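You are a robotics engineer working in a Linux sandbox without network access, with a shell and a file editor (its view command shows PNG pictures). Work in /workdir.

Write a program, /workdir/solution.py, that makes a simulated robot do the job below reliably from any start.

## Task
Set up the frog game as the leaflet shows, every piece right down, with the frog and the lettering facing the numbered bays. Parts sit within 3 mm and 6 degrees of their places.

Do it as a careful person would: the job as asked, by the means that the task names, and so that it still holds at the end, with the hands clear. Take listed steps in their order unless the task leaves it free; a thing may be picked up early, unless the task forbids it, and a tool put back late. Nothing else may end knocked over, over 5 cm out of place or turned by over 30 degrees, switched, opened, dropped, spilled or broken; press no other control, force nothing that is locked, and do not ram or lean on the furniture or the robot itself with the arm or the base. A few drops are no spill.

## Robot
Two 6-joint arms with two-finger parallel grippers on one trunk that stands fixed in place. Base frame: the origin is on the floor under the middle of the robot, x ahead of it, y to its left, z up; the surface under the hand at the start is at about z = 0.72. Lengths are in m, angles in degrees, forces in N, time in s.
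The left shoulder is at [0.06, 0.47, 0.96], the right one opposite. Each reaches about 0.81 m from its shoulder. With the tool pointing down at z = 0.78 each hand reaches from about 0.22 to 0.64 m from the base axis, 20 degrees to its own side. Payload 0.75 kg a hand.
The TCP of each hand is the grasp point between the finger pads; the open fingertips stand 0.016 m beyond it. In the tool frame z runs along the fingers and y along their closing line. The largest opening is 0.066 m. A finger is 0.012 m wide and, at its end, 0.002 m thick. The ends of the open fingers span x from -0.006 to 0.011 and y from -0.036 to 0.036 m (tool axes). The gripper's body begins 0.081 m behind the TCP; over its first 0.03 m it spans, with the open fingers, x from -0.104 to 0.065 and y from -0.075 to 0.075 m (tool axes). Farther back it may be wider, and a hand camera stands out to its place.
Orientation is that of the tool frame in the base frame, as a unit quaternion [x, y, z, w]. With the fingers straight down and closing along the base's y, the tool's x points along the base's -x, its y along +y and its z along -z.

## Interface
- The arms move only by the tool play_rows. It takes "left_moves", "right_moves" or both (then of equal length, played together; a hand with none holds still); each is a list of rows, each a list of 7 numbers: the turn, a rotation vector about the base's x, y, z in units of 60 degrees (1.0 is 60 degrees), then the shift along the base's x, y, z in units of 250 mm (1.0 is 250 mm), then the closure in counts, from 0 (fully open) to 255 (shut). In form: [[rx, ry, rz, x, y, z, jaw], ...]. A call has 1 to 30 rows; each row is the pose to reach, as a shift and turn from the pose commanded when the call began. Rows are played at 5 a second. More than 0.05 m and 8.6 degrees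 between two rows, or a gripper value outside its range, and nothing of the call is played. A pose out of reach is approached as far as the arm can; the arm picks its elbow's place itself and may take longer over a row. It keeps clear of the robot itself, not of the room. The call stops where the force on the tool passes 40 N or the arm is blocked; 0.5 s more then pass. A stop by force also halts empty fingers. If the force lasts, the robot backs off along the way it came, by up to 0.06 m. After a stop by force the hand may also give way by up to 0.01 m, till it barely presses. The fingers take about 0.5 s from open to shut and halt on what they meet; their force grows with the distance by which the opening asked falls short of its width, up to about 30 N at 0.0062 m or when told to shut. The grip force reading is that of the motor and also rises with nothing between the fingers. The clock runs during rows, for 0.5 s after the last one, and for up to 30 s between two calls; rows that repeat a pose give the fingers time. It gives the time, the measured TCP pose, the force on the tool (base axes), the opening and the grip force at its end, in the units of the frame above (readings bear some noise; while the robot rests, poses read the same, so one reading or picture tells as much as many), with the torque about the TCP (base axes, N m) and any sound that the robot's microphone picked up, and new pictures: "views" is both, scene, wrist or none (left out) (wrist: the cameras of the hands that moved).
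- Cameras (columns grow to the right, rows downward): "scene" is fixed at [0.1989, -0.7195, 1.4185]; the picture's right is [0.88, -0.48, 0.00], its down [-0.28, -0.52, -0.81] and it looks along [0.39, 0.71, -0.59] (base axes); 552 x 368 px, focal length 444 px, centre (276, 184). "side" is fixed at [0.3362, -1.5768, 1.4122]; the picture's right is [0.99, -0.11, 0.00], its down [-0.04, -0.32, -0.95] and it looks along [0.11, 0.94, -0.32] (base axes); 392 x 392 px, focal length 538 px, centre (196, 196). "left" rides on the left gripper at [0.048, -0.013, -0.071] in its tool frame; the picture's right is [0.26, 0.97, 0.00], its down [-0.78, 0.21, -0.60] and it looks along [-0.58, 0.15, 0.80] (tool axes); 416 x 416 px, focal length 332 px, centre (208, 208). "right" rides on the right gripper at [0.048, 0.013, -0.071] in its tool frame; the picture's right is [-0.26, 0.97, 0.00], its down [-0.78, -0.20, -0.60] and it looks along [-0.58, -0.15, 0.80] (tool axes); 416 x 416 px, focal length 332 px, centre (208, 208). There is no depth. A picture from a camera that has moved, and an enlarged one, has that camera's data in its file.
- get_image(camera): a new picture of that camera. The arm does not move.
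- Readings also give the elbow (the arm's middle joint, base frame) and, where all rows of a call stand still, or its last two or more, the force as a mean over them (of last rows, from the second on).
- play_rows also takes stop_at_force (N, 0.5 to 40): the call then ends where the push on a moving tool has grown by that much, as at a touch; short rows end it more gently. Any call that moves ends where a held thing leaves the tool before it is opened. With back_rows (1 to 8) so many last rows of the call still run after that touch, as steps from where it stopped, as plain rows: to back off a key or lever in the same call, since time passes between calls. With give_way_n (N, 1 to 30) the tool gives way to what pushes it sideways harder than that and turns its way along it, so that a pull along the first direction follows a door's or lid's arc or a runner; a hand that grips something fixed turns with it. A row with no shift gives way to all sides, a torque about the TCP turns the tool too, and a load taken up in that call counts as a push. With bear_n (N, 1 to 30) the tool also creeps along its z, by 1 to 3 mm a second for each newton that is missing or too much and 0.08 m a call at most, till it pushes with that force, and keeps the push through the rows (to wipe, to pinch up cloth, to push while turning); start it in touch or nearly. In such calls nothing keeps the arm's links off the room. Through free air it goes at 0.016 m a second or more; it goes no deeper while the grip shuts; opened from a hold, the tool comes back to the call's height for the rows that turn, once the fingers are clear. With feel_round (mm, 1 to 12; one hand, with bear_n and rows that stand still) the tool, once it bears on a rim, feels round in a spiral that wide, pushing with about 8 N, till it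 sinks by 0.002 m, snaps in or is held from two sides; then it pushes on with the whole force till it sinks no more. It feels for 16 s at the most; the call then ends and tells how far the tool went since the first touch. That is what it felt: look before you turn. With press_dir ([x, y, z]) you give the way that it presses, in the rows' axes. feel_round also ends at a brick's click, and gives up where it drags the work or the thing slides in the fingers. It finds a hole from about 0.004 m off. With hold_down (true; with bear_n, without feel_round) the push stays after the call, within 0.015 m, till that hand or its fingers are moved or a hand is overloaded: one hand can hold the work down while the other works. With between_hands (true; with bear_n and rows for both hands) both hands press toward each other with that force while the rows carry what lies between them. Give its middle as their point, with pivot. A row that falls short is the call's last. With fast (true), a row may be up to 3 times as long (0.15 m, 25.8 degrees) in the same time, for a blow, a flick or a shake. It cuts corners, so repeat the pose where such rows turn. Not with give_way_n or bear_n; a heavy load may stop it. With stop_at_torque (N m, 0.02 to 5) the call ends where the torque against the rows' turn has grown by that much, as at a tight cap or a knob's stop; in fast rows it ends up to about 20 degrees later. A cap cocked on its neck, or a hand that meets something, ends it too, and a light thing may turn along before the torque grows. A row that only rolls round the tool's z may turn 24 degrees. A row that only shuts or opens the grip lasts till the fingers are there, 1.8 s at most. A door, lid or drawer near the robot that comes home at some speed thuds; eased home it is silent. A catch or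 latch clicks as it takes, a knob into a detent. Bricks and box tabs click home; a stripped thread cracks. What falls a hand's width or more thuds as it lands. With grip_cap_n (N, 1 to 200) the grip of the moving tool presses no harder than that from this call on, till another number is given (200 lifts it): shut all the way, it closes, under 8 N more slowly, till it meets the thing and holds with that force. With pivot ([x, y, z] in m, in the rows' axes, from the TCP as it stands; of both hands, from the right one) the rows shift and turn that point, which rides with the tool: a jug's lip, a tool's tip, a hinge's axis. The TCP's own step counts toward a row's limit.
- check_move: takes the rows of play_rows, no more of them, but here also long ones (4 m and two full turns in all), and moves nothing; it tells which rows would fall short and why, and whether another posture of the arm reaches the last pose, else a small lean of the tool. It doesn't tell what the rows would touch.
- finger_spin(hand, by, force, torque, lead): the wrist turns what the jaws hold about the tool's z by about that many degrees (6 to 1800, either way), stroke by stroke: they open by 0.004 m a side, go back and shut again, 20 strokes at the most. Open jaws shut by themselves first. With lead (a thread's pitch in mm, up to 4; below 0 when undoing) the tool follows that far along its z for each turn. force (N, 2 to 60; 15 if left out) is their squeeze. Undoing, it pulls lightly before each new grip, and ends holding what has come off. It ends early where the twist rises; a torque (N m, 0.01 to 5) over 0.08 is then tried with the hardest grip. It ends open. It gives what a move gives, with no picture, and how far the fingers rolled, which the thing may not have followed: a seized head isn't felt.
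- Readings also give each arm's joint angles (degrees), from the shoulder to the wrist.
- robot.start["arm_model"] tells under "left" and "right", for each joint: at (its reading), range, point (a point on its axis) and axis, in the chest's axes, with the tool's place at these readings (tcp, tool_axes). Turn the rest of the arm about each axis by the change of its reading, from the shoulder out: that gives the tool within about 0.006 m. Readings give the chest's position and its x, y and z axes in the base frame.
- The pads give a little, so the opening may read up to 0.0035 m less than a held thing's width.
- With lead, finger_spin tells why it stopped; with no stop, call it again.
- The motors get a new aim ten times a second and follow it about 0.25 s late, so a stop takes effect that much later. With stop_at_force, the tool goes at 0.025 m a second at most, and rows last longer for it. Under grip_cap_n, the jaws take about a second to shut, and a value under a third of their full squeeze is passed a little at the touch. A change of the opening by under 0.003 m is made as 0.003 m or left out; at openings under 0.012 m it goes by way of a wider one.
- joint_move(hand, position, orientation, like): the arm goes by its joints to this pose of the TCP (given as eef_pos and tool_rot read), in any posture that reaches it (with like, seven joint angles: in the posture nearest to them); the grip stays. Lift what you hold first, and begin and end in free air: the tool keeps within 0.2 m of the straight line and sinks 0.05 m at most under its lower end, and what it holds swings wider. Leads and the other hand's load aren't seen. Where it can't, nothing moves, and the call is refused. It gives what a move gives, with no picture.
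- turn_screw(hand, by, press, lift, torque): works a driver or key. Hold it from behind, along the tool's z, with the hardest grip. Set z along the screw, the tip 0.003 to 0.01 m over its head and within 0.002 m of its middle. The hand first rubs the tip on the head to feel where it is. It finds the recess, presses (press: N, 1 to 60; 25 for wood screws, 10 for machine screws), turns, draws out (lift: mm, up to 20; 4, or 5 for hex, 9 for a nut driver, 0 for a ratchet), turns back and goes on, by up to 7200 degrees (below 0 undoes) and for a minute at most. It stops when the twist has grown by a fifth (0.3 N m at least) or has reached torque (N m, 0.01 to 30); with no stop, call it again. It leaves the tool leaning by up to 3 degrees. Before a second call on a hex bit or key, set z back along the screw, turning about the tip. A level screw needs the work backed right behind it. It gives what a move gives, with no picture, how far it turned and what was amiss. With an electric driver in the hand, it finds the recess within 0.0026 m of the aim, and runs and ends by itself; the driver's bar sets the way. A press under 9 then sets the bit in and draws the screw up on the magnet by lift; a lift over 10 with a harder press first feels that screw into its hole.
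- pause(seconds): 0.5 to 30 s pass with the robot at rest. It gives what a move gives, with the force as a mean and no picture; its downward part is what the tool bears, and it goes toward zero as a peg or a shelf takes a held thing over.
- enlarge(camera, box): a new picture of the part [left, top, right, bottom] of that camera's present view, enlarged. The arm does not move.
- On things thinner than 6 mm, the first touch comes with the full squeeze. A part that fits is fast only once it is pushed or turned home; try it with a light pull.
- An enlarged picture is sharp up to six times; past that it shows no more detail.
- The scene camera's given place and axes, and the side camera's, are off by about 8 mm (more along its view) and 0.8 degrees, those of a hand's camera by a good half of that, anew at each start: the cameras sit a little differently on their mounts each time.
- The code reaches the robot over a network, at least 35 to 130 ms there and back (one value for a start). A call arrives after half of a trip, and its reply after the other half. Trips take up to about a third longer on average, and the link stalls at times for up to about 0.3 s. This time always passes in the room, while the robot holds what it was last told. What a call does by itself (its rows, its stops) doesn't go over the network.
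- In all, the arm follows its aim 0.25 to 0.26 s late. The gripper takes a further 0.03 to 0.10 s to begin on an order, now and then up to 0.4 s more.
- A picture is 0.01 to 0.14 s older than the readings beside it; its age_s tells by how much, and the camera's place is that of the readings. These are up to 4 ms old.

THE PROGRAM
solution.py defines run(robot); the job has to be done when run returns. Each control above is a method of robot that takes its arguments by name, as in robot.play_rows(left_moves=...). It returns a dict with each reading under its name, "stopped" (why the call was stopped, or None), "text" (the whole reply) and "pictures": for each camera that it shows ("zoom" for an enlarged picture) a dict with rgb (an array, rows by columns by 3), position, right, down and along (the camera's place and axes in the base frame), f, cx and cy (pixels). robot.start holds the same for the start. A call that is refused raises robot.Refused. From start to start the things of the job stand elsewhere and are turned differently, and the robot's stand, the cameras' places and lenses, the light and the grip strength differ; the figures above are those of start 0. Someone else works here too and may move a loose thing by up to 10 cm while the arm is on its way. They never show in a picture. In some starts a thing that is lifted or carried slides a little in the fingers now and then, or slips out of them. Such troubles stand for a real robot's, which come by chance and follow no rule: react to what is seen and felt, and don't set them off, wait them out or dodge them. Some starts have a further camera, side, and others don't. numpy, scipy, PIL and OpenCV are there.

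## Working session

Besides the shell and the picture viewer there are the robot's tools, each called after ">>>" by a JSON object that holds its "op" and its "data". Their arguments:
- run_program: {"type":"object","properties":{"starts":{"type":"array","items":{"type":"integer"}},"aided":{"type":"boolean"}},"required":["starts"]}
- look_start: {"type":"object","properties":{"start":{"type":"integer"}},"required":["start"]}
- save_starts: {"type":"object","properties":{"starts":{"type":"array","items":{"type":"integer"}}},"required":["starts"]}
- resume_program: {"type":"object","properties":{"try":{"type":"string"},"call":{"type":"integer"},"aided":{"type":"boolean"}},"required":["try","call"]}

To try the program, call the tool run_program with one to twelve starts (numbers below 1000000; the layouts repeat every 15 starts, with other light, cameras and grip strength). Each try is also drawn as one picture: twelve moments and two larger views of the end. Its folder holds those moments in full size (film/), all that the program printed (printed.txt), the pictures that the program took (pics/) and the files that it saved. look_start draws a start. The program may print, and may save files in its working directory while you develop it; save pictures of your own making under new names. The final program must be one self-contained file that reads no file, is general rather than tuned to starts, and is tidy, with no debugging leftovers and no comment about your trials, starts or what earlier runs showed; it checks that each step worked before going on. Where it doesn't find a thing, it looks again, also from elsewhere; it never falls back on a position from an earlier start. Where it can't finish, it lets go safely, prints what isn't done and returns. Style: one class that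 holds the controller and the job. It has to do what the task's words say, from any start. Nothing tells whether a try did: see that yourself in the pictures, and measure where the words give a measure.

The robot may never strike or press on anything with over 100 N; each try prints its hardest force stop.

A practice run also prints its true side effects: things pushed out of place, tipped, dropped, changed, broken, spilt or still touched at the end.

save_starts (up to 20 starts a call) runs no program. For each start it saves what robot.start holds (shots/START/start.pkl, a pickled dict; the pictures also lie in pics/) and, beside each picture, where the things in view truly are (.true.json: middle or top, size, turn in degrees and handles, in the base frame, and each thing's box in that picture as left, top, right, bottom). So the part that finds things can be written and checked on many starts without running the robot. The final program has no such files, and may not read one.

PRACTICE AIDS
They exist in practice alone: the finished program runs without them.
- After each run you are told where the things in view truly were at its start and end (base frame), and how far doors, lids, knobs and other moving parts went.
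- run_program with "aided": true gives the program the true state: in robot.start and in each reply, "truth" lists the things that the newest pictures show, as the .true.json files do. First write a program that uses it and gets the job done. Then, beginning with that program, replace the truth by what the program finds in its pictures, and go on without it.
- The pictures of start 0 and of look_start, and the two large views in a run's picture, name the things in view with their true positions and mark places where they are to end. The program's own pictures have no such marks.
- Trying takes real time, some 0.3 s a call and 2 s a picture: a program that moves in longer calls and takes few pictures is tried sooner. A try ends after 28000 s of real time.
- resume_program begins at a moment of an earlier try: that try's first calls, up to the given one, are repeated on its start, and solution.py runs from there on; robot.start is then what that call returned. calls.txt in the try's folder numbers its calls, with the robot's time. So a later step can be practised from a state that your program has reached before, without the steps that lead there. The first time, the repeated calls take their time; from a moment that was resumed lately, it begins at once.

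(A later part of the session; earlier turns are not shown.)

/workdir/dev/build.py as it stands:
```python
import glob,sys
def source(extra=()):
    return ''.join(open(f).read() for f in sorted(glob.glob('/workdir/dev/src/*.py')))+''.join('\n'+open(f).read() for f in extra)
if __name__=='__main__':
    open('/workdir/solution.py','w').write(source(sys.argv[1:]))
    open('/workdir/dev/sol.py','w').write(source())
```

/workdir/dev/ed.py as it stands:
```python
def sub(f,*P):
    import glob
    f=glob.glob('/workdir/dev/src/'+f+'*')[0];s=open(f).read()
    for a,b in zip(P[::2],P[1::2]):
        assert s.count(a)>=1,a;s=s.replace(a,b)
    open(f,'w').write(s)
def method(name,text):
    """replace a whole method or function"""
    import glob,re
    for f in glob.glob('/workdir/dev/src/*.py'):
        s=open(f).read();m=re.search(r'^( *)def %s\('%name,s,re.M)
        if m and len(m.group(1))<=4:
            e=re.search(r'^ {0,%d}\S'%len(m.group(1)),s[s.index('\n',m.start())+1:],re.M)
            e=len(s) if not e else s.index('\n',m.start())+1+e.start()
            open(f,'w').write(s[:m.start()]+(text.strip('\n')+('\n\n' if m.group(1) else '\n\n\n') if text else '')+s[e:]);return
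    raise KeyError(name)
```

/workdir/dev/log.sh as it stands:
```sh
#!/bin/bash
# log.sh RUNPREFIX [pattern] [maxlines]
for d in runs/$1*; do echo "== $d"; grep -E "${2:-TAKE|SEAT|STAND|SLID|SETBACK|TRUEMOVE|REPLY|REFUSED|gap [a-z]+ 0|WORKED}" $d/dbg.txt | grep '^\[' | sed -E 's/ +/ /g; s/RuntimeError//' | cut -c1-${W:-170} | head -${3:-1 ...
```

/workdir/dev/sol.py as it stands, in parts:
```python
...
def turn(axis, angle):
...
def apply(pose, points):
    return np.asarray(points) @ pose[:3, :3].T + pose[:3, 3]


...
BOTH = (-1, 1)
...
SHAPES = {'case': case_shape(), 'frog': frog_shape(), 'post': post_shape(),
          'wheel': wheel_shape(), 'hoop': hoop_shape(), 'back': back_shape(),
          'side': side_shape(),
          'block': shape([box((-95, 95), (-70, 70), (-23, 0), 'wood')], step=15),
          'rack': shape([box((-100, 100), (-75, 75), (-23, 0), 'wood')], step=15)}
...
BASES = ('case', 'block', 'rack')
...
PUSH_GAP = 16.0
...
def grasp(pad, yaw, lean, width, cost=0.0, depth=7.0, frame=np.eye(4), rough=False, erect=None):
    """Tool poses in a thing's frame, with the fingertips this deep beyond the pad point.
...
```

>>> {"op": "run_program", "data": {"starts": [255,258,266,269,265,264], "aided": true}}

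```text
start 255: the program ran to its end; ended at 405 s after 152 calls; force stops 0; side effects: none; picture: runs/042_start255/film.png
truly, at the start (base frame, m): frog game case middle [0.503, 0.09, 0.751], turned 3.0 degrees; back board middle [0.582, 0.418, 0.795], turned -75.0 degrees; side board middle [0.529, 0.404, 0.778], turned -75.0 degrees; side board middle [0.476, 0.389, 0.778], turned -75.0 degrees; brass hoop middle [0.443, -0.202, 0.763], turned -108.0 degrees; mill post middle [0.527, -0.203, 0.758], turned -108.0 degrees; brass hoop middle [0.416, -0.288, 0.763], turned -108.0 degrees; mill post middle [0.512, -0.25, 0.758], turned -108.0 degrees; mill wheel middle [0.53, -0.09, 0.735], turned -174.0 degrees; iron frog middle [0.779, -0.27, 0.765], turned 12.0 degrees; fittings block middle [0.472, -0.259, 0.731], turned -108.0 degrees
truly, at the end (base frame, m): frog game case middle [0.368, 0.024, 0.751], turned 14.0 degrees; back board middle [0.582, 0.418, 0.795], turned -75.0 degrees; side board middle [0.529, 0.404, 0.778], turned -75.0 degrees; side board middle [0.476, 0.389, 0.778], turned -75.0 degrees; brass hoop middle [0.443, -0.202, 0.763], turned -108.0 degrees; mill post middle [0.527, -0.203, 0.758], turned -108.0 degrees; brass hoop middle [0.416, -0.288, 0.763], turned -108.0 degrees; mill post middle [0.512, -0.25, 0.758], turned -108.0 degrees; mill wheel middle [0.53, -0.09, 0.735], turned -174.0 degrees; iron frog middle [0.36, 0.057, 0.812], turned 13.0 degrees; fittings block middle [0.472, -0.259, 0.731], turned -108.0 degrees; board rack middle [0.529, 0.404, 0.731], turned -75.0 degrees
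Setback: the right arm was stopped
calls 152 pics 48 cpu 55

start 258: the program ran to its end; ended at 512 s after 186 calls; force stops 0; side effects: none; picture: runs/042_start258/film.png
truly, at the start (base frame, m): frog game case middle [0.553, 0.032, 0.751], turned 6.0 degrees; back board middle [0.504, 0.311, 0.795], turned -93.0 degrees; side board middle [0.449, 0.314, 0.778], turned -93.0 degrees; side board middle [0.394, 0.318, 0.778], turned -93.0 degrees; brass hoop middle [0.465, -0.19, 0.763], turned -121.0 degrees; mill post middle [0.547, -0.21, 0.758], turned -121.0 degrees; brass hoop middle [0.419, -0.267, 0.763], turned -121.0 degrees; mill post middle [0.521, -0.253, 0.758], turned -121.0 degrees; mill wheel middle [0.673, -0.159, 0.735], turned -85.0 degrees; iron frog middle [0.746, -0.279, 0.765], turned -151.0 degrees; fittings block middle [0.481, -0.252, 0.731], turned -121.0 degrees
truly, at the end (base frame, m): frog game case middle [0.366, -0.006, 0.751], turned 14.0 degrees; back board middle [0.504, 0.311, 0.795], turned -93.0 degrees; side board middle [0.449, 0.314, 0.778], turned -93.0 degrees; side board middle [0.394, 0.318, 0.778], turned -93.0 degrees; brass hoop middle [0.465, -0.19, 0.763], turned -121.0 degrees; mill post middle [0.547, -0.21, 0.758], turned -121.0 degrees; brass hoop middle [0.419, -0.267, 0.763], turned -121.0 degrees; mill post middle [0.521, -0.253, 0.758], turned -121.0 degrees; mill wheel middle [0.673, -0.159, 0.735], turned -85.0 degrees; iron frog middle [0.358, 0.027, 0.812], turned 15.0 degrees; fittings block middle [0.481, -0.252, 0.731], turned -121.0 degrees; board rack middle [0.449, 0.314, 0.731], turned -93.0 degrees
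Setback: the right arm was stopped
Setback: the frog is not where it was
calls 186 pics 55 cpu 45

start 266: the program ran to its end; ended at 277 s after 109 calls; force stops 0; side effects: none; picture: runs/042_start266/film.png
truly, at the start (base frame, m): frog game case middle [0.478, 0.019, 0.751], turned -91.0 degrees; back board middle [0.509, 0.355, 0.795], turned -108.0 degrees; side board middle [0.456, 0.372, 0.778], turned -108.0 degrees; side board middle [0.404, 0.389, 0.778], turned -108.0 degrees; brass hoop middle [0.4, -0.213, 0.763], turned -90.0 degrees; mill post middle [0.48, -0.188, 0.758], turned -90.0 degrees; brass hoop middle [0.4, -0.303, 0.763], turned -90.0 degrees; mill post middle [0.48, -0.238, 0.758], turned -90.0 degrees; mill wheel middle [0.584, -0.241, 0.735], turned -82.0 degrees; iron frog middle [0.766, -0.259, 0.765], turned -116.0 degrees; fittings block middle [0.445, -0.258, 0.731], turned -90.0 degrees; board rack middle [0.456, 0.372, 0.731], turned -108.0 degrees
truly, at the end (base frame, m): frog game case middle [0.367, -0.019, 0.751], turned -87.0 degrees; back board middle [0.509, 0.355, 0.795], turned -108.0 degrees; side board middle [0.456, 0.372, 0.778], turned -108.0 degrees; side board middle [0.404, 0.389, 0.778], turned -108.0 degrees; brass hoop middle [0.4, -0.213, 0.763], turned -90.0 degrees; mill post middle [0.48, -0.188, 0.758], turned -90.0 degrees; brass hoop middle [0.4, -0.303, 0.763], turned -90.0 degrees; mill post middle [0.48, -0.238, 0.758], turned -90.0 degrees; mill wheel middle [0.584, -0.241, 0.735], turned -82.0 degrees; iron frog middle [0.833, -0.291, 0.745], turned -89.0 degrees; board rack middle [0.456, 0.372, 0.731], turned -108.0 degrees; fittings block middle [0.445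, -0.258, 0.731], turned -90.0 degrees
Setback: the right arm was stopped
Setback: cannot get at the frog
Setback: cannot get at the frog
Setback: cannot get at the frog
FAILED frog
calls 109 pics 37 cpu 35

start 269: the program ran to its end; ended at 646 s after 249 calls; force stops 0; side effects: none; picture: runs/042_start269/film.png
truly, at the start (base frame, m): frog game case middle [0.508, 0.064, 0.751], turned -98.0 degrees; back board middle [0.483, 0.376, 0.795], turned -118.0 degrees; side board middle [0.434, 0.402, 0.778], turned -118.0 degrees; side board middle [0.386, 0.428, 0.778], turned -118.0 degrees; brass hoop middle [0.378, -0.167, 0.763], turned -95.0 degrees; mill post middle [0.46, -0.149, 0.758], turned -95.0 degrees; brass hoop middle [0.37, -0.257, 0.763], turned -95.0 degrees; mill post middle [0.456, -0.199, 0.758], turned -95.0 degrees; mill wheel middle [0.559, -0.203, 0.735], turned -158.0 degrees; iron frog middle [0.563, -0.374, 0.765], turned 172.0 degrees; fittings block middle [0.419, -0.216, 0.731], turned -95.0 degrees; board rack middle [0.434, 0.402, 0.731], turned -118.0 degrees
truly, at the end (base frame, m): frog game case middle [0.327, 0.035, 0.751], turned -83.0 degrees; back board middle [0.483, 0.376, 0.795], turned -118.0 degrees; side board middle [0.434, 0.402, 0.778], turned -118.0 degrees; side board middle [0.386, 0.428, 0.778], turned -118.0 degrees; brass hoop middle [0.378, -0.167, 0.763], turned -95.0 degrees; mill post middle [0.46, -0.149, 0.758], turned -95.0 degrees; brass hoop middle [0.37, -0.256, 0.763], turned -95.0 degrees; mill post middle [0.456, -0.199, 0.758], turned -95.0 degrees; mill wheel middle [0.559, -0.203, 0.735], turned -158.0 degrees; iron frog middle [0.36, 0.039, 0.812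], turned -83.0 degrees; fittings block middle [0.419, -0.215, 0.731], turned -95.0 degrees; board rack middle [0.434, 0.402, 0.731], turned -118.0 degrees
Setback: the right arm was stopped
Setback: the right arm was stopped
Setback: the frog has turned in the fingers
calls 249 pics 75 cpu 71

start 265: the program ran to its end; ended at 569 s after 211 calls; force stops 1, the hardest at 40 N; side effects: none; picture: runs/042_start265/film.png
truly, at the start (base frame, m): frog game case middle [0.467, 0.123, 0.751], turned -172.0 degrees; back board middle [0.645, 0.413, 0.795], turned -101.0 degrees; side board middle [0.591, 0.423, 0.778], turned -101.0 degrees; side board middle [0.537, 0.434, 0.778], turned -101.0 degrees; brass hoop middle [0.388, -0.156, 0.763], turned -99.0 degrees; mill post middle [0.471, -0.144, 0.758], turned -99.0 degrees; brass hoop middle [0.373, -0.245, 0.763], turned -99.0 degrees; mill post middle [0.463, -0.194, 0.758], turned -99.0 degrees; mill wheel middle [0.597, -0.261, 0.735], turned 81.0 degrees; iron frog middle [0.581, -0.093, 0.765], turned 31.0 degrees; fittings block middle [0.425, -0.208, 0.731], turned -99.0 degrees
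truly, at the end (base frame, m): frog game case middle [0.379, 0.038, 0.751], turned -169.0 degrees; back board middle [0.645, 0.413, 0.795], turned -101.0 degrees; side board middle [0.591, 0.423, 0.778], turned -101.0 degrees; side board middle [0.537, 0.434, 0.778], turned -101.0 degrees; brass hoop middle [0.378, -0.155, 0.763], turned -101.0 degrees; mill post middle [0.461, -0.147, 0.758], turned -101.0 degrees; brass hoop middle [0.36, -0.243, 0.763], turned -101.0 degrees; mill post middle [0.451, -0.195, 0.758], turned -101.0 degrees; mill wheel middle [0.596, -0.292, 0.735], turned 80.0 degrees; iron frog middle [0.393, -0.431, 0.744], turned -6.0 degrees
Setback: the right arm was stopped
Setback: the right arm was stopped
Setback: the right arm was stopped
Setback: the frog has turned in the fingers
FAILED frog
calls 211 pics 55 cpu 68

start 264: the program ran to its end; ended at 481 s after 183 calls; force stops 0; side effects: none; picture: runs/042_start264/film.png
truly, at the start (base frame, m): frog game case middle [0.556, 0.105, 0.751], turned 97.0 degrees; back board middle [0.647, 0.426, 0.795], turned -75.0 degrees; side board middle [0.594, 0.412, 0.778], turned -75.0 degrees; side board middle [0.541, 0.398, 0.778], turned -75.0 degrees; brass hoop middle [0.45, -0.118, 0.763], turned -97.0 degrees; mill post middle [0.532, -0.103, 0.758], turned -97.0 degrees; brass hoop middle [0.439, -0.207, 0.763], turned -97.0 degrees; mill post middle [0.526, -0.153, 0.758], turned -97.0 degrees; mill wheel middle [0.707, -0.224, 0.735], turned -169.0 degrees; iron frog middle [0.582, -0.34, 0.765], turned -101.0 degrees; fittings block middle [0.489, -0.168, 0.731], turned -97.0 degrees
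truly, at the end (base frame, m): frog game case middle [0.364, 0.091, 0.751], turned 110.0 degrees; back board middle [0.647, 0.426, 0.795], turned -76.0 degrees; side board middle [0.594, 0.413, 0.778], turned -76.0 degrees; side board middle [0.54, 0.4, 0.778], turned -76.0 degrees; brass hoop middle [0.45, -0.118, 0.763], turned -97.0 degrees; mill post middle [0.532, -0.103, 0.758], turned -97.0 degrees; brass hoop middle [0.439, -0.207, 0.763], turned -97.0 degrees; mill post middle [0.526, -0.153, 0.758], turned -97.0 degrees; mill wheel middle [0.732, -0.205, 0.735], turned 178.0 degrees; iron frog middle [0.332, 0.079, 0.812], turned 110.0 degrees; fittings block middle [0.489, -0.168, 0.731], turned -97.0 degrees; board rack middle [0.594, 0.413, 0.731], turned -76.0 degrees
Setback: the right arm was stopped
calls 183 pics 55 cpu 48
```

```bash
cd /workdir; W=130 dev/log.sh 042 'TAKE|STAND|SETBACK|INJECT|TRUEMOVE frog|NUDGE' 16
```

```text
== runs/042_start255
[60 153s] TAKE right frog w 16.3 cost 12.5 z [ 0.77 0.54 -0.34] (775.4,-269.5,735.7 y11.9)
[70 182s] INJECT frog (726.6,-276.3,785.8 y12.0)
[72 185s] SETBACK the right arm was stopped [54.8, 0.0] go>advance>fetch>take>glide>follow
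[80 199s] TRUEMOVE frog [ 779. -270. 765.] [ 609. -273. 746.] -173.0 95
[99 268s] TAKE right frog w 39 cost 2.67 z [ 0.44 0.03 -0.9 ] (635.1,-289.2,748.4 y-174.3)
[110 298s] STAND right frog (673.9,-435.7,735.0 y-123.0)
[122 331s] TRUEMOVE frog [ 670. -425. 808.] [ 674. -424. 765.] -122.0 0
[122 331s] TAKE right frog w 41 cost 1.44 z [ 0.42 -0.26 -0.87] (675.1,-434.5,735.0 y-121.9)
== runs/042_start258
[59 164s] TAKE right frog w 39 cost 2.67 z [ 0.79 -0.11 -0.6 ] (750.2,-292.7,735.6 y-151.9)
[69 192s] INJECT frog (705.8,-310.3,791.6 y-151.3)
[71 194s] SETBACK the right arm was stopped [54.9, 0.0] go>advance>fetch>take>glide>follow
[79 211s] TRUEMOVE frog [ 746. -279. 765.] [ 768. -368. 744.] -129.0 142
[92 247s] TAKE right frog w 24 cost 7.76 z [ 0.79 0.47 -0.39] (750.9,-362.0,766.3 y-130.0)
[102 276s] STAND right frog (417.4,-441.2,748.3 y-25.7)
[116 315s] TRUEMOVE frog [ 436. -457. 787.] [ 439. -457. 746.] -18.0 95
[116 315s] TAKE right frog w 39 cost 2.67 z [-0.55 0.22 -0.8 ] (418.5,-440.7,751.1 y-20.4)
[128 351s] STAND right frog (287.5,-459.3,735.0 y65.6)
[141 392s] TRUEMOVE frog [ 292. -458. 814.] [ 294. -456. 765.] 66.0 0
[141 392s] TAKE right frog w 41 cost 0.64 z [-0.31 0.14 -0.94] (287.3,-458.8,735.1 y66.2)
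[144 401s] TRUEMOVE frog [ 294. -456. 765.] [ 359. -451. 767.] 76.0 33
[144 401s] SETBACK the frog is not where it was [65.9, 56.6] go>advance>fetch>take>clasp>close_in>confirm
[155 431s] TAKE right frog w 41 cost 1.44 z [ 0.05 -0.01 -1. ] (369.8,-460.2,739.4 y75.5)
== runs/042_start264
[77 201s] TAKE right frog w 41 cost 0.16 z [ 0.17 -0.03 -0.98] (588.7,-339.2,735.7 y-100.5)
[86 227s] STAND right frog (559.0,-407.8,735.0 y-165.7)
[87 228s] INJECT frog (596.6,-336.3,795.1 y-101.4)
[89 230s] SETBACK the right arm was stopped [50.8, 0.0] go>advance>fetch>put_down>stand>travel>sweep>follow
[94 238s] TRUEMOVE frog [ 582. -340. 765.] [ 657. -206. 744.] -29.0 129
[108 276s] TAKE right frog w 24 cost 3.44 z [ 0.22 0.54 -0.81] (636.7,-219.0,760.9 y-29.2)
[118 305s] STAND right frog (490.1,-403.8,748.3 y140.9)
[130 338s] TRUEMOVE frog [ 471. -378. 792.] [ 477. -380. 746.] 149.0 95
[130 338s] TAKE right frog w 39 cost 2.67 z [ 0.59 -0.41 -0.69] (491.8,-404.3,749.8 y145.9)
[141 370s] STAND right frog (525.8,-412.8,735.0 y178.5)
[153 402s] TRUEMOVE frog [ 528. -413. 814.] [ 528. -410. 765.] 178.0 0
[153 402s] TAKE right frog w 41 cost 1.44 z [ 0.01 0.5 -0.87] (527.5,-412.4,735.1 y178.7)
== runs/042_start265
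[64 167s] TAKE right frog w 39 cost 2.67 z [ 0.46 0.73 -0.51] (582.0,-88.5,736.3 y30.6)
[74 191s] INJECT frog (585.2,-88.1,787.9 y30.9)
[76 194s] SETBACK the right arm was stopped [65.6, 0.0] go>advance>fetch>take>glide>follow
[83 206s] TRUEMOVE frog [581. -93. 765.] [ 538. -217. 744.] -159.0 142
[97 248s] TAKE right frog w 32 cost 2.64 z [ 0.12 -0.28 -0.95] (535.7,-195.4,765.4 y-159.0)
[107 275s] STAND right frog (546.8,-432.9,769.1 y-176.6)
[111 285s] SETBACK the right arm was stopped [65.6, 0.0] go>advance>fetch>put_down>stand>glide>follow
[118 298s] TRUEMOVE frog [ 542. -457. 795.] [ 541. -455. 744.] -177.0 142
[134 335s] TAKE right frog w 24 cost 3.44 z [ 0.53 -0.5 -0.69] (542.6,-434.0,765.4 y-176.9)
[144 365s] STAND right frog (366.3,-428.0,748.3 y-22.5)
[151 390s] SETBACK the right arm was stopped [65.6, 23.8] go>advance>fetch>put_down>stand>follow
[156 400s] STAND right frog (448.5,-414.1,769.1 y-172.4)
[169 444s] TRUEMOVE frog [ 453. -432. 794.] [ 452. -434. 744.] -169.0 142
[169 444s] TAKE right frog w 24 cost 3.44 z [ 0.59 -0.42 -0.69] (450.1,-413.4,766.4 y-169.1)
[179 476s] STAND right frog (348.6,-416.2,748.3 y-31.7)
[191 508s] TRUEMOVE frog [ 363. -437. 786.] [ 368. -437. 746.] -23.0 95
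== runs/042_start266
[60 152s] TAKE right frog w 39 cost 2.67 z [ 0.69 0.51 -0.51] (763.1,-270.5,736.6 y-116.3)
[72 187s] INJECT frog (725.9,-276.8,789.2 y-116.1)
[74 190s] SETBACK the right arm was stopped [66.0, 0.0] go>advance>fetch>take>glide>follow
[82 205s] TRUEMOVE frog [ 766. -259. 765.] [ 833. -291. 745.] -89.0 129
[94 241s] NUDGE frog (801.4,-310.8,762.2 y-90.3) inf 
[94 241s] SETBACK cannot get at the frog [66.0, 66.0] go>advance>fetch>nudge
[100 253s] NUDGE frog (801.6,-310.5,762.3 y-90.2) inf 
[100 253s] SETBACK cannot get at the frog [66.0, 66.0] go>advance>fetch>nudge
[106 267s] NUDGE frog (801.7,-310.7,762.3 y-90.2) inf 
[106 267s] SETBACK cannot get at the frog [66.0, 66.0] go>advance>fetch>nudge
== runs/042_start269
[77 200s] TAKE right frog w 41 cost 1.44 z [-0.07 -0.5 -0.87] (564.3,-379.8,736.3 y172.0)
[88 227s] INJECT frog (539.0,-388.0,814.0 y171.4)
[90 229s] SETBACK the right arm was stopped [66.0, 0.0] go>advance>seat>travel>sweep>follow
[94 236s] TRUEMOVE frog [ 563. -374. 765.] [ 699. -400. 745.] -102.0 96
[109 275s] NUDGE frog (701.4,-429.3,749.6 y-100.5) -1.24 [-95. 0. 0.]
[124 313s] TRUEMOVE frog [ 699. -400. 745.] [ 626. -388. 745.] -132.0 96
[137 342s] TAKE right frog w 24 cost 4.56 z [ 0.17 0.67 -0.73] (613.0,-413.9,749.8 y-128.3)
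[149 373s] STAND right frog (445.1,-463.5,748.3 y-72.1)
[150 376s] SETBACK the right arm was stopped [66.0, 0.0] go>advance>fetch>put_down>stand>travel>sweep>follow
[154 385s] TRUEMOVE frog [ 626. -389. 827.] [ 477. -360. 744.] -14.0 129
[168 421s] TAKE right frog w 24 cost 3.44 z [ 0.07 0.57 -0.82] (463.2,-379.7,761.3 y-13.6)
[177 447s] STAND right frog (580.9,-359.1,748.3 y118.4)
[188 476s] TRUEMOVE frog [ 579. -330. 785.] [ 581. -330. 746.] 126.0 95
[188 476s] TAKE right frog w 39 cost 2.67 z [ 0.31 -0.5 -0.8 ] (583.6,-359.8,750.2 y118.4)
[202 523s] SETBACK the frog has turned in the fingers [66.0, 33.5] go>advance>fetch>take>check_hold
[205 530s] STAND right frog (663.3,-322.4,735.0 y-49.6)
```

```bash
cd /workdir && rm -rf 04?_start*; python3 dev/build.py dev/debug.py && (OMP_NUM_THREADS=1 timeout 550 python3 dev/ksim.py 0 1 2 3 4 5 6 7 11 > tmp/k1.txt 2>&1 &) ; sleep 5; cd /workdir; OMP_NUM_THREADS=1 timeout 540 python3 dev/ksim.py 8 9 10 12 13 14 > tmp/k2.txt 2>&1; sleep 10; cat tmp/k1.txt tmp/k2.txt | grep -v '^The game' | sed -E 's/ [rl]:(post|hoop|side) [12]\([012]\)//g; s/ case / /g' | cut -c1-420
```

```text
0 [l pull 356,19,14] r:frog(12r) stand574,-402 r:frog(1) r:wheel(4) l:back(0) [l pull 503,90,3] {'case': 0} 7
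1 r:frog(1) r:post 2(4) r:wheel(1) [l pull 357,-110,112] [l pull rack 523,423,-85] l:back(1) [l pull 346,138,107] [l push rack 642,427,-82] [l pull 444,-8,79] [r pull 467,-44,84] {'case': 3, 'rack': 133} 9
2 [r pull 488,-12,-93] [l pull 410,-27,-89] r:frog(1) r:wheel(4) [r pull 334,66,-101] l:back(1) [r pull 428,-10,-75] [l pull 518,13,-98] [r pull 539,-18,-90] {'case': 4} 11
3 [l pull 350,-14,12] r:frog(3r) stand602,-399 r:frog(1) r:wheel(4) l:back(0) [l pull 462,79,-3] [l push 556,47,-5] {'case': 15} 12
4 [l pull 343,47,-174] r:frog(0) r:wheel(5) via l:back(3) [l pull 387,69,-176] {'case': 7} 10
5 r:frog(1) r:wheel(1) l:back(6) [l pull 367,180,-16] l:side 1(3) [l pull 373,-11,14] {'case': 0} 5
6 [l pull 378,30,-166] r:frog(1) [l pull 349,22,-167] r:wheel(0) [r pull 372,-84,-150] [r pull 411,110,177] [l pull rack 534,457,-86] l:back(1) [l push rack 620,475,-71] [l push rack 655,466,-76] [l push rack 704,453,-85] [l pull 479,79,-176] {'case': 5, 'rack': 97} 20
7 [l pull 467,38,-94] l:frog(1) r:post 1(3) r:wheel(4) r:hoop 1(3) [r pull 354,115,-113] l:back(0) [r pull 482,22,-77] [l pull 546,38,-93] {'case': 1} 7
11 [l pull 354,20,-71] r:frog(3r) stand661,-358 r:frog(1) r:wheel(0) l:back(0) [l pull 408,97,-91] [l pull 463,17,-102] {'case': 15} 11
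8 l:frog(4) [r pull 342,17,-97] [r pull block 543,-257,-77] [l pull 312,170,-88] [l pull 327,24,-81] [r pull 306,176,-90] [l pull 319,20,-84] [l pull 330,-138,-102] l:wheel(4) [r pull 311,97,-92] l:back(0) [r push block 565,-147,-90] {'case': 26, 'block': 18} 31
9 [r pull 420,123,66] [l pull 317,105,86] [l pull 305,87,90] r:frog(0) stand283,-176 l:frog(3) r:post 2(4) r:wheel(3) via l:back(1) [l pull 488,141,120] [l push 513,117,124] {'case': 44} 27
10 [l pull 347,37,175] r:frog(3r) stand618,-441 r:frog(0) r:wheel(1) [r pull block 557,-309,-123] [r pull 383,-131,149] [r pull 343,67,180] [l pull rack 551,468,-99] l:back(1) [l push rack 595,449,-103] [r push block 568,-222,-116] [l pull 463,123,-170] {'case': 3, 'block': 143, 'rack': 26} 29
12 [l pull 322,28,-89] r:frog(1) r:wheel(0) l:back(0) [l pull 315,127,-92] [l pull 377,54,-105] {'case': 5} 6
13 [r pull 412,-93,17] r:frog(0) r:wheel(4) l:back(1) [r push 367,-28,20] [r pull 482,-81,34] {'case': 22} 8
14 [l pull 351,62,-73] r:frog(0) stand579,-412 r:frog(3) r:wheel(0) l:back(0) [l pull 392,122,-88] [l pull 495,79,-113] {'case': 19} 12
```

```bash
cd /workdir && for s in 301 306 310; do grep -E "SLID" runs/040_start$s/dbg.txt | grep -A1 -E "rack|block" | sed -E 's/ +/ /g' | cut -c1-140 | grep -v '^--'; echo; done; cat > tmp/e.py <<'EOF'
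import sys;sys.path.insert(0,'dev')
from ed import *
method('handle_table','''
def handle_table():
    """For each thing, places at which it slides a base along: pinched, or pushed when shut."""
    def pinch(pad, yaw, most, width, cost, depth=7):
        return Record(pad=np.array(pad), inward=None, grips=[
            grip for lean in range(-most, most + 1, 15) for grip in grasp(pad, yaw, lean, width, cost, depth)])

    webs = [(0, -102, 0, 35)] + [web for side in BOTH for web in (
        (117 * side, -25, 90, 46), (113 * side, 45, 90, 54), (76 * side, 10, 6.5 * side, 39))]
    table = {'case': [pinch((x, y, -3), yaw, 30, width, 0, 10) for x, y, yaw, width in webs],
             'side': [pinch((x, 0, 25), 0, 45, 9, 0) for x in (-55, 0, 55)],
             'post': [pinch((0, 0, 16), yaw, 60, width, 1) for yaw, width in ((0, 8), (90, 22))],
             'hoop': [pinch((0, 0, 14), 90, 60, 50, 2)],
             'rack': [], 'block': []}
    for name, yaw, along in product(BASES, (0, 90, 180, 270), (-0.8, -0.4, 0, 0.4, 0.8)):
        half, inward = SHAPES[name].half, turn('z', yaw)[:3, 0]
        pad = apply(turn('z', yaw), [-1, along, 0]) * half - [0, 0, 0.8 * half[2]]
        slants = [*product([0], (25, 35, 45, 55)), *product(() if name == 'case' else (-65, -35, 35, 65), (40, 55))]
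        table[name].append(Record(pad=pad, inward=inward, grips=[
            grip for skew, lean in slants
            for grip in grasp(pad - inward * abs(skew) / 20, yaw + skew, lean, 0, 2 + abs(skew) / 30, -PUSH_GAP)]))
    return table
''')
EOF
python3 tmp/e.py; (OMP_NUM_THREADS=1 timeout 550 python3 dev/ksim.py 1 6 > tmp/k1.txt 2>&1 &) ; sleep 5; cd /workdir; OMP_NUM_THREADS=1 timeout 540 python3 dev/ksim.py 8 10 > tmp/k2.txt 2>&1; cat tmp/k1.txt tmp/k2.txt | grep -v '^The game' | sed -E 's/ [rl]:(post|hoop|side) [12]\([012]\)//g; s/ case / /g' | cut -c1-420
```

```text
[262 633s] SLIDE left rack side board 1 w 9 at [-55. 0. 34.] (661.1,301.2,743.0 y-78.1) -> (521.4,428.4,743.0 y-84.7)
[278 674s] SLID (522.5,420.1,743.1 y-86.4)
[398 964s] SLIDE left rack rack w 0 at [ -0. -97.63 13.43] (522.1,420.3,743.1 y-86.5) -> (641.8,423.2,743.1 y-84.3)
[412 1001s] SLID (647.4,424.5,743.0 y-83.9)

[346 883s] SLIDE left rack side board 1 w 9 at [-55. 0. 34.] (666.9,363.4,742.9 y-97.6) -> (539.3,453.6,742.9 y-86.6)
[360 922s] SLID (536.6,450.3,743.1 y-86.6)
[466 1159s] SLIDE left rack rack w 0 at [ 40. -97.63 13.43] (539.7,449.3,743.0 y-86.5) -> (617.5,464.8,743.0 y-73.2)
[479 1193s] SLID (607.3,474.7,743.0 y-62.2)
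[482 1198s] SLIDE left rack rack w 0 at [-80. -88.52 19.8 ] (607.6,474.8,743.0 y-62.1) -> (682.1,472.9,743.0 y-76.8)
[497 1234s] SLID (676.9,491.0,743.0 y-83.9)

[334 886s] SLIDE left rack side board 1 w 9 at [-55. 0. 34.] (595.2,421.9,743.0 y-100.7) -> (564.1,473.1,743.0 y-101.7)
[349 929s] SLID (565.3,462.5,743.0 y-101.3)
[537 1368s] SLIDE left rack rack w 0 at [-80. -88.52 19.8 ] (564.0,462.7,743.0 y-101.2) -> (596.5,431.7,743.0 y-107.7)
[552 1404s] SLID (600.2,448.4,743.0 y-113.9)

1 r:frog(1) r:post 2(4) r:wheel(1) [l pull 357,-110,112] [l pull rack 523,423,-85] l:back(1) [l pull 346,138,107] [l push rack 635,385,-90] [l push rack 662,297,-73] [l pull 444,-8,79] [r pull 467,-44,84] {'case': 3, 'rack': 1} 8
6 [l pull 378,30,-166] r:frog(1) [l pull 349,22,-167] r:wheel(0) [r pull 372,-84,-150] [r pull 411,110,177] [l pull rack 534,457,-86] l:back(1) [l push rack 646,418,-92] [l push rack 638,371,-97] [l push rack 665,361,-99] [l pull 479,79,-176] {'case': 5, 'rack': 4} 18
8 l:frog(4) [r pull 342,17,-97] [r pull block 543,-257,-77] [l pull 312,170,-88] [l pull 327,24,-81] [r pull 306,176,-90] [l pull 319,20,-84] [l pull 330,-138,-102] l:wheel(4) [r pull 311,97,-92] l:back(0) [r push block 565,-147,-90] {'case': 26, 'block': 18} 32
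10 [l pull 347,37,175] r:frog(3r) stand618,-441 r:frog(0) r:wheel(1) [r pull block 557,-309,-123] [r pull 383,-131,149] [r pull 343,67,180] [l pull rack 551,468,-99] l:back(1) [l push rack 591,442,-109] [r push block 467,-232,-115] [r push block 422,-222,-99] [l pull 463,123,-170] {'case': 3, 'block': 14, 'rack': 18} 29
```

```bash
cd /workdir && python3 dev/build.py dev/debug.py
```

```text
(no output)
```

>>> {"op": "run_program", "data": {"starts": [312,313,314,315,316,318,319,321,323,324,325,326], "aided": true}}

```text
start 312: the program ran to its end; ended at 1088 s after 440 calls; force stops 0; side effects: none; picture: runs/043_start312/film.png
truly, at the start (base frame, m): frog game case middle [0.38, 0.058, 0.751], turned -99.0 degrees; back board middle [0.574, 0.37, 0.795], turned -109.0 degrees; side board middle [0.522, 0.387, 0.778], turned -109.0 degrees; side board middle [0.469, 0.405, 0.778], turned -109.0 degrees; brass hoop middle [0.579, -0.245, 0.763], turned -82.0 degrees; mill post middle [0.655, -0.209, 0.758], turned -82.0 degrees; brass hoop middle [0.591, -0.334, 0.763], turned -82.0 degrees; mill post middle [0.662, -0.259, 0.758], turned -82.0 degrees; mill wheel middle [0.458, -0.198, 0.735], turned -78.0 degrees; iron frog middle [0.319, -0.173, 0.765], turned 168.0 degrees
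truly, at the end (base frame, m): frog game case middle [0.38, 0.058, 0.751], turned -109.0 degrees; back board middle [0.478, 0.025, 0.834], turned -109.0 degrees; side board middle [0.352, -0.064, 0.817], turned -19.0 degrees; side board middle [0.433, 0.172, 0.817], turned -19.0 degrees; brass hoop middle [0.347, 0.154, 0.802], turned -109.0 degrees; mill post middle [0.324, 0.11, 0.797], turned -109.0 degrees; brass hoop middle [0.295, 0.003, 0.802], turned -109.0 degrees; mill post middle [0.304, 0.052, 0.797], turned -109.0 degrees; mill wheel middle [0.314, 0.082, 0.816], turned -109.0 degrees; iron frog middle [0.412, 0.048, 0.812], turned -109.0 degrees
Setback: the frog is not where it was
The game is set up.
calls 440 pics 147 cpu 61

start 313: the program ran to its end; ended at 1115 s after 453 calls; force stops 0; side effects: none; picture: runs/043_start313/film.png
truly, at the start (base frame, m): frog game case middle [0.495, -0.062, 0.751], turned 21.0 degrees; back board middle [0.446, 0.246, 0.795], turned -102.0 degrees; side board middle [0.392, 0.257, 0.778], turned -102.0 degrees; side board middle [0.338, 0.268, 0.778], turned -102.0 degrees; brass hoop middle [0.449, -0.326, 0.763], turned -91.0 degrees; mill post middle [0.529, -0.302, 0.758], turned -91.0 degrees; brass hoop middle [0.447, -0.416, 0.763], turned -91.0 degrees; mill post middle [0.528, -0.352, 0.758], turned -91.0 degrees; mill wheel middle [0.71, -0.333, 0.735], turned 150.0 degrees; iron frog middle [0.526, -0.427, 0.773], turned -91.0 degrees; fittings block middle [0.493, -0.372, 0.731], turned -91.0 degrees; board rack middle [0.392, 0.257, 0.731], turned -102.0 degrees
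truly, at the end (base frame, m): frog game case middle [0.505, -0.054, 0.751], turned 31.0 degrees; back board middle [0.452, 0.034, 0.834], turned 31.0 degrees; side board middle [0.605, 0.022, 0.817], turned 121.0 degrees; side board middle [0.391, -0.108, 0.817], turned 121.0 degrees; brass hoop middle [0.469, -0.149, 0.802], turned 31.0 degrees; mill post middle [0.515, -0.13, 0.797], turned 31.0 degrees; brass hoop middle [0.606, -0.065, 0.802], turned -149.0 degrees; mill post middle [0.568, -0.098, 0.797], turned 34.0 degrees; mill wheel middle [0.542, -0.113, 0.816], turned -149.0 degrees; iron frog middle [0.487, -0.025, 0.812], turned 31.0 degrees; board rack middle [0.392, 0.257, 0.731], turned -102.0 degrees; fittings block middle [0.505, -0.388, 0.731], turned -92.0 degrees
The game is set up.
calls 453 pics 146 cpu 57

start 314: the program ran to its end; ended at 1115 s after 447 calls; force stops 0; side effects: none; picture: runs/043_start314/film.png
truly, at the start (base frame, m): frog game case middle [0.508, 0.064, 0.751], turned -98.0 degrees; back board middle [0.483, 0.376, 0.795], turned -118.0 degrees; side board middle [0.434, 0.402, 0.778], turned -118.0 degrees; side board middle [0.386, 0.428, 0.778], turned -118.0 degrees; brass hoop middle [0.378, -0.167, 0.763], turned -95.0 degrees; mill post middle [0.46, -0.149, 0.758], turned -95.0 degrees; brass hoop middle [0.37, -0.257, 0.763], turned -95.0 degrees; mill post middle [0.456, -0.199, 0.758], turned -95.0 degrees; mill wheel middle [0.559, -0.203, 0.735], turned -158.0 degrees; iron frog middle [0.563, -0.374, 0.765], turned 172.0 degrees; fittings block middle [0.419, -0.216, 0.731], turned -95.0 degrees; board rack middle [0.434, 0.402, 0.731], turned -118.0 degrees
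truly, at the end (base frame, m): frog game case middle [0.515, 0.081, 0.751], turned -130.0 degrees; back board middle [0.594, 0.015, 0.834], turned -130.0 degrees; side board middle [0.445, -0.023, 0.817], turned -40.0 degrees; side board middle [0.605, 0.168, 0.817], turned -40.0 degrees; brass hoop middle [0.519, 0.182, 0.802], turned -130.0 degrees; mill post middle [0.481, 0.149, 0.797], turned 50.0 degrees; brass hoop middle [0.416, 0.06, 0.802], turned -130.0 degrees; mill post middle [0.441, 0.102, 0.797], turned -130.0 degrees; mill wheel middle [0.462, 0.126, 0.816], turned -130.0 degrees; iron frog middle [0.541, 0.059, 0.812], turned -130.0 degrees; board rack middle [0.435, 0.402, 0.731], turned -118.0 degrees
The game is set up.
calls 447 pics 143 cpu 57

start 315: the program ran to its end; ended at 1037 s after 424 calls; force stops 0; side effects: none; picture: runs/043_start315/film.png
truly, at the start (base frame, m): frog game case middle [0.503, 0.09, 0.751], turned 3.0 degrees; back board middle [0.582, 0.418, 0.795], turned -75.0 degrees; side board middle [0.529, 0.404, 0.778], turned -75.0 degrees; side board middle [0.476, 0.389, 0.778], turned -75.0 degrees; brass hoop middle [0.443, -0.202, 0.763], turned -108.0 degrees; mill post middle [0.527, -0.203, 0.758], turned -108.0 degrees; brass hoop middle [0.416, -0.288, 0.763], turned -108.0 degrees; mill post middle [0.512, -0.25, 0.758], turned -108.0 degrees; mill wheel middle [0.53, -0.09, 0.735], turned -174.0 degrees; iron frog middle [0.779, -0.27, 0.765], turned 12.0 degrees; fittings block middle [0.472, -0.259, 0.731], turned -108.0 degrees; board rack middle [0.529, 0.404, 0.731], turned -75.0 degrees
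truly, at the end (base frame, m): frog game case middle [0.504, 0.085, 0.751], turned 2.0 degrees; back board middle [0.5, 0.188, 0.834], turned 2.0 degrees; side board middle [0.628, 0.102, 0.817], turned 92.0 degrees; side board middle [0.378, 0.094, 0.817], turned 92.0 degrees; brass hoop middle [0.426, 0.02, 0.802], turned 2.0 degrees; mill post middle [0.475, 0.014, 0.797], turned -178.0 degrees; brass hoop middle [0.586, 0.025, 0.802], turned 2.0 degrees; mill post middle [0.537, 0.016, 0.797], turned -178.0 degrees; mill wheel middle [0.505, 0.015, 0.816], turned -178.0 degrees; iron frog middle [0.502, 0.118, 0.812], turned 2.0 degrees
Setback: the frog has turned in the fingers
The game is set up.
calls 424 pics 136 cpu 56

start 316: the program ran to its end; ended at 1274 s after 524 calls; force stops 0; side effects: none; picture: runs/043_start316/film.png
truly, at the start (base frame, m): frog game case middle [0.47, -0.042, 0.751], turned 80.0 degrees; back board middle [0.716, 0.306, 0.795], turned -79.0 degrees; side board middle [0.662, 0.295, 0.778], turned -79.0 degrees; side board middle [0.608, 0.284, 0.778], turned -79.0 degrees; brass hoop middle [0.514, -0.284, 0.763], turned -100.0 degrees; mill post middle [0.598, -0.274, 0.758], turned -100.0 degrees; brass hoop middle [0.498, -0.373, 0.763], turned -100.0 degrees; mill post middle [0.589, -0.323, 0.758], turned -100.0 degrees; mill wheel middle [0.702, -0.284, 0.735], turned 16.0 degrees; iron frog middle [0.405, -0.281, 0.765], turned -14.0 degrees; fittings block middle [0.551, -0.337, 0.731], turned -100.0 degrees
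truly, at the end (base frame, m): frog game case middle [0.477, -0.034, 0.751], turned 92.0 degrees; back board middle [0.374, -0.038, 0.834], turned 92.0 degrees; side board middle [0.459, 0.091, 0.817], turned -178.0 degrees; side board middle [0.467, -0.159, 0.817], turned -178.0 degrees; brass hoop middle [0.541, -0.112, 0.802], turned 92.0 degrees; mill post middle [0.548, -0.063, 0.797], turned -88.0 degrees; brass hoop middle [0.536, 0.048, 0.802], turned -88.0 degrees; mill post middle [0.545, -0.001, 0.797], turned -88.0 degrees; mill wheel middle [0.546, -0.032, 0.816], turned 92.0 degrees; iron frog middle [0.443, -0.035, 0.812], turned 92.0 degrees
Setback: the frog is not where it was
Setback: the rack is not where it was
Setback: the rack is not where it was
Setback: the rack is not where it was
The game is set up.
calls 524 pics 164 cpu 66

start 318: the program ran to its end; ended at 1138 s after 437 calls; force stops 0; side effects: none; picture: runs/043_start318/film.png
truly, at the start (base frame, m): frog game case middle [0.553, 0.032, 0.751], turned 6.0 degrees; back board middle [0.504, 0.311, 0.795], turned -93.0 degrees; side board middle [0.449, 0.314, 0.778], turned -93.0 degrees; side board middle [0.394, 0.318, 0.778], turned -93.0 degrees; brass hoop middle [0.465, -0.19, 0.763], turned -121.0 degrees; mill post middle [0.547, -0.21, 0.758], turned -121.0 degrees; brass hoop middle [0.419, -0.267, 0.763], turned -121.0 degrees; mill post middle [0.521, -0.253, 0.758], turned -121.0 degrees; mill wheel middle [0.673, -0.159, 0.735], turned -85.0 degrees; iron frog middle [0.746, -0.279, 0.765], turned -151.0 degrees; fittings block middle [0.481, -0.252, 0.731], turned -121.0 degrees; board rack middle [0.449, 0.314, 0.731], turned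 -93.0 degrees
truly, at the end (base frame, m): frog game case middle [0.549, 0.046, 0.751], turned 16.0 degrees; back board middle [0.52, 0.145, 0.834], turned 16.0 degrees; side board middle [0.665, 0.093, 0.817], turned 106.0 degrees; side board middle [0.424, 0.025, 0.817], turned 106.0 degrees; brass hoop middle [0.488, -0.036, 0.802], turned 16.0 degrees; mill post middle [0.538, -0.03, 0.797], turned 16.0 degrees; brass hoop middle [0.642, 0.008, 0.802], turned 16.0 degrees; mill post middle [0.598, -0.013, 0.797], turned -164.0 degrees; mill wheel middle [0.568, -0.022, 0.816], turned -164.0 degrees; iron frog middle [0.539, 0.079, 0.812], turned 16.0 degrees; board rack middle [0.449, 0.314, 0.731], turned -93.0 degrees
The game is set up.
calls 437 pics 134 cpu 55

start 319: the program ran to its end; ended at 1121 s after 452 calls; force stops 0; side effects: none; picture: runs/043_start319/film.png
truly, at the start (base frame, m): frog game case middle [0.385, 0.062, 0.751], turned 177.0 degrees; back board middle [0.576, 0.388, 0.795], turned -97.0 degrees; side board middle [0.522, 0.395, 0.778], turned -97.0 degrees; side board middle [0.467, 0.402, 0.778], turned -97.0 degrees; brass hoop middle [0.449, -0.135, 0.763], turned -98.0 degrees; mill post middle [0.531, -0.121, 0.758], turned -98.0 degrees; brass hoop middle [0.437, -0.225, 0.763], turned -98.0 degrees; mill post middle [0.525, -0.171, 0.758], turned -98.0 degrees; mill wheel middle [0.647, -0.213, 0.735], turned 112.0 degrees; iron frog middle [0.57, -0.329, 0.765], turned -75.0 degrees; fittings block middle [0.487, -0.186, 0.731], turned -98.0 degrees
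truly, at the end (base frame, m): frog game case middle [0.383, 0.058, 0.751], turned -176.0 degrees; back board middle [0.39, -0.045, 0.834], turned -176.0 degrees; side board middle [0.259, 0.036, 0.817], turned -86.0 degrees; side board middle [0.509, 0.052, 0.817], turned -86.0 degrees; brass hoop middle [0.459, 0.125, 0.802], turned -176.0 degrees; mill post middle [0.41, 0.13, 0.797], turned 4.0 degrees; brass hoop middle [0.299, 0.114, 0.802], turned -176.0 degrees; mill post middle [0.348, 0.126, 0.797], turned 4.0 degrees; mill wheel middle [0.378, 0.127, 0.816], turned 4.0 degrees; iron frog middle [0.385, 0.024, 0.812], turned -176.0 degrees
The game is set up.
calls 452 pics 143 cpu 61

start 321: the program ran to its end; ended at 1210 s after 487 calls; force stops 0; side effects: none; picture: runs/043_start321/film.png
truly, at the start (base frame, m): frog game case middle [0.474, 0.082, 0.751], turned -169.0 degrees; back board middle [0.724, 0.354, 0.795], turned -98.0 degrees; side board middle [0.67, 0.361, 0.778], turned -98.0 degrees; side board middle [0.615, 0.368, 0.778], turned -98.0 degrees; brass hoop middle [0.585, -0.232, 0.763], turned -85.0 degrees; mill post middle [0.663, -0.2, 0.758], turned -85.0 degrees; brass hoop middle [0.593, -0.321, 0.763], turned -85.0 degrees; mill post middle [0.667, -0.25, 0.758], turned -85.0 degrees; mill wheel middle [0.405, -0.141, 0.735], turned -91.0 degrees; iron frog middle [0.456, -0.292, 0.765], turned -48.0 degrees
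truly, at the end (base frame, m): frog game case middle [0.479, 0.07, 0.751], turned -178.0 degrees; back board middle [0.483, -0.033, 0.834], turned -178.0 degrees; side board middle [0.355, 0.052, 0.817], turned -88.0 degrees; side board middle [0.604, 0.061, 0.817], turned -88.0 degrees; brass hoop middle [0.557, 0.135, 0.802], turned -177.0 degrees; mill post middle [0.508, 0.141, 0.797], turned 2.0 degrees; brass hoop middle [0.397, 0.129, 0.802], turned -178.0 degrees; mill post middle [0.446, 0.138, 0.797], turned 2.0 degrees; mill wheel middle [0.477, 0.139, 0.816], turned -178.0 degrees; iron frog middle [0.48, 0.036, 0.812], turned -178.0 degrees
The game is set up.
calls 487 pics 154 cpu 62

start 323: the program ran to its end; ended at 1593 s after 633 calls; force stops 0; side effects: none; picture: runs/043_start323/film.png
truly, at the start (base frame, m): frog game case middle [0.336, 0.105, 0.751], turned -107.0 degrees; back board middle [0.549, 0.424, 0.795], turned -93.0 degrees; side board middle [0.494, 0.427, 0.778], turned -93.0 degrees; side board middle [0.439, 0.43, 0.778], turned -93.0 degrees; brass hoop middle [0.537, -0.105, 0.763], turned -88.0 degrees; mill post middle [0.616, -0.077, 0.758], turned -88.0 degrees; brass hoop middle [0.541, -0.195, 0.763], turned -88.0 degrees; mill post middle [0.618, -0.127, 0.758], turned -88.0 degrees; mill wheel middle [0.536, 0.057, 0.735], turned -104.0 degrees; iron frog middle [0.307, -0.197, 0.765], turned 175.0 degrees; board rack middle [0.494, 0.427, 0.731], turned -93.0 degrees
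truly, at the end (base frame, m): frog game case middle [0.314, 0.104, 0.751], turned -96.0 degrees; back board middle [0.416, 0.093, 0.834], turned -96.0 degrees; side board middle [0.314, -0.021, 0.817], turned -6.0 degrees; side board middle [0.34, 0.227, 0.817], turned -6.0 degrees; brass hoop middle [0.26, 0.19, 0.802], turned -96.0 degrees; mill post middle [0.248, 0.142, 0.797], turned -96.0 degrees; brass hoop middle [0.244, 0.031, 0.802], turned 84.0 degrees; mill post middle [0.241, 0.08, 0.797], turned -96.0 degrees; mill wheel middle [0.244, 0.11, 0.816], turned 84.0 degrees; iron frog middle [0.347, 0.1, 0.812], turned -96.0 degrees; board rack middle [0.494, 0.427, 0.731], turned -93.0 degrees
The game is set up.
calls 633 pics 186 cpu 101

start 324: the program ran to its end; ended at 1380 s after 572 calls; force stops 0; side effects: none; picture: runs/043_start324/film.png
truly, at the start (base frame, m): frog game case middle [0.556, 0.105, 0.751], turned 97.0 degrees; back board middle [0.647, 0.426, 0.795], turned -75.0 degrees; side board middle [0.594, 0.412, 0.778], turned -75.0 degrees; side board middle [0.541, 0.398, 0.778], turned -75.0 degrees; brass hoop middle [0.45, -0.118, 0.763], turned -97.0 degrees; mill post middle [0.532, -0.103, 0.758], turned -97.0 degrees; brass hoop middle [0.439, -0.207, 0.763], turned -97.0 degrees; mill post middle [0.526, -0.153, 0.758], turned -97.0 degrees; mill wheel middle [0.707, -0.224, 0.735], turned -169.0 degrees; iron frog middle [0.582, -0.34, 0.765], turned -101.0 degrees; fittings block middle [0.489, -0.168, 0.731], turned -97.0 degrees
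truly, at the end (base frame, m): frog game case middle [0.58, 0.117, 0.751], turned 112.0 degrees; back board middle [0.485, 0.078, 0.834], turned 112.0 degrees; side board middle [0.52, 0.227, 0.817], turned -158.0 degrees; side board middle [0.615, -0.004, 0.817], turned -158.0 degrees; brass hoop middle [0.667, 0.066, 0.802], turned -68.0 degrees; mill post middle [0.657, 0.114, 0.797], turned -68.0 degrees; brass hoop middle [0.607, 0.214, 0.802], turned 112.0 degrees; mill post middle [0.633, 0.172, 0.797], turned -68.0 degrees; mill wheel middle [0.644, 0.143, 0.816], turned -68.0 degrees; iron frog middle [0.548, 0.104, 0.812], turned 112.0 degrees
Setback: the right arm was stopped
The game is set up.
calls 572 pics 181 cpu 74

start 325: the program ran to its end; ended at 1342 s after 526 calls; force stops 0; side effects: none; picture: runs/043_start325/film.png
truly, at the start (base frame, m): frog game case middle [0.467, 0.123, 0.751], turned -172.0 degrees; back board middle [0.645, 0.413, 0.795], turned -101.0 degrees; side board middle [0.591, 0.423, 0.778], turned -101.0 degrees; side board middle [0.537, 0.434, 0.778], turned -101.0 degrees; brass hoop middle [0.388, -0.156, 0.763], turned -99.0 degrees; mill post middle [0.471, -0.144, 0.758], turned -99.0 degrees; brass hoop middle [0.373, -0.245, 0.763], turned -99.0 degrees; mill post middle [0.463, -0.194, 0.758], turned -99.0 degrees; mill wheel middle [0.597, -0.261, 0.735], turned 81.0 degrees; iron frog middle [0.581, -0.093, 0.765], turned 31.0 degrees; fittings block middle [0.425, -0.208, 0.731], turned -99.0 degrees
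truly, at the end (base frame, m): frog game case middle [0.468, 0.123, 0.751], turned -178.0 degrees; back board middle [0.472, 0.02, 0.834], turned -178.0 degrees; side board middle [0.344, 0.104, 0.817], turned -87.0 degrees; side board middle [0.593, 0.116, 0.817], turned -88.0 degrees; brass hoop middle [0.545, 0.188, 0.802], turned -178.0 degrees; mill post middle [0.496, 0.194, 0.797], turned 2.0 degrees; brass hoop middle [0.385, 0.182, 0.802], turned 2.0 degrees; mill post middle [0.434, 0.192, 0.797], turned 2.0 degrees; mill wheel middle [0.464, 0.192, 0.816], turned 3.0 degrees; iron frog middle [0.469, 0.089, 0.812], turned -178.0 degrees
The game is set up.
calls 526 pics 158 cpu 77

start 326: the program ran to its end; ended at 1144 s after 454 calls; force stops 0; side effects: none; picture: runs/043_start326/film.png
truly, at the start (base frame, m): frog game case middle [0.478, 0.019, 0.751], turned -91.0 degrees; back board middle [0.509, 0.355, 0.795], turned -108.0 degrees; side board middle [0.456, 0.372, 0.778], turned -108.0 degrees; side board middle [0.404, 0.389, 0.778], turned -108.0 degrees; brass hoop middle [0.4, -0.213, 0.763], turned -90.0 degrees; mill post middle [0.48, -0.188, 0.758], turned -90.0 degrees; brass hoop middle [0.4, -0.303, 0.763], turned -90.0 degrees; mill post middle [0.48, -0.238, 0.758], turned -90.0 degrees; mill wheel middle [0.584, -0.241, 0.735], turned -82.0 degrees; iron frog middle [0.766, -0.259, 0.765], turned -116.0 degrees; fittings block middle [0.445, -0.258, 0.731], turned -90.0 degrees; board rack middle [0.456, 0.372, 0.731], turned -108.0 degrees
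truly, at the end (base frame, m): frog game case middle [0.489, 0.015, 0.751], turned -76.0 degrees; back board middle [0.589, 0.04, 0.834], turned -76.0 degrees; side board middle [0.532, -0.103, 0.817], turned 14.0 degrees; side board middle [0.472, 0.14, 0.817], turned 14.0 degrees; brass hoop middle [0.41, 0.078, 0.802], turned -76.0 degrees; mill post middle [0.414, 0.028, 0.797], turned -75.0 degrees; brass hoop middle [0.448, -0.077, 0.802], turned -76.0 degrees; mill post middle [0.429, -0.032, 0.797], turned -76.0 degrees; mill wheel middle [0.421, -0.002, 0.816], turned -76.0 degrees; iron frog middle [0.522, 0.023, 0.812], turned -76.0 degrees; board rack middle [0.456, 0.372, 0.731], turned -108.0 degrees; fittings block middle [0.444, -0.258, 0.731], turned -90.0 degrees
The game is set up.
calls 454 pics 139 cpu 58
```

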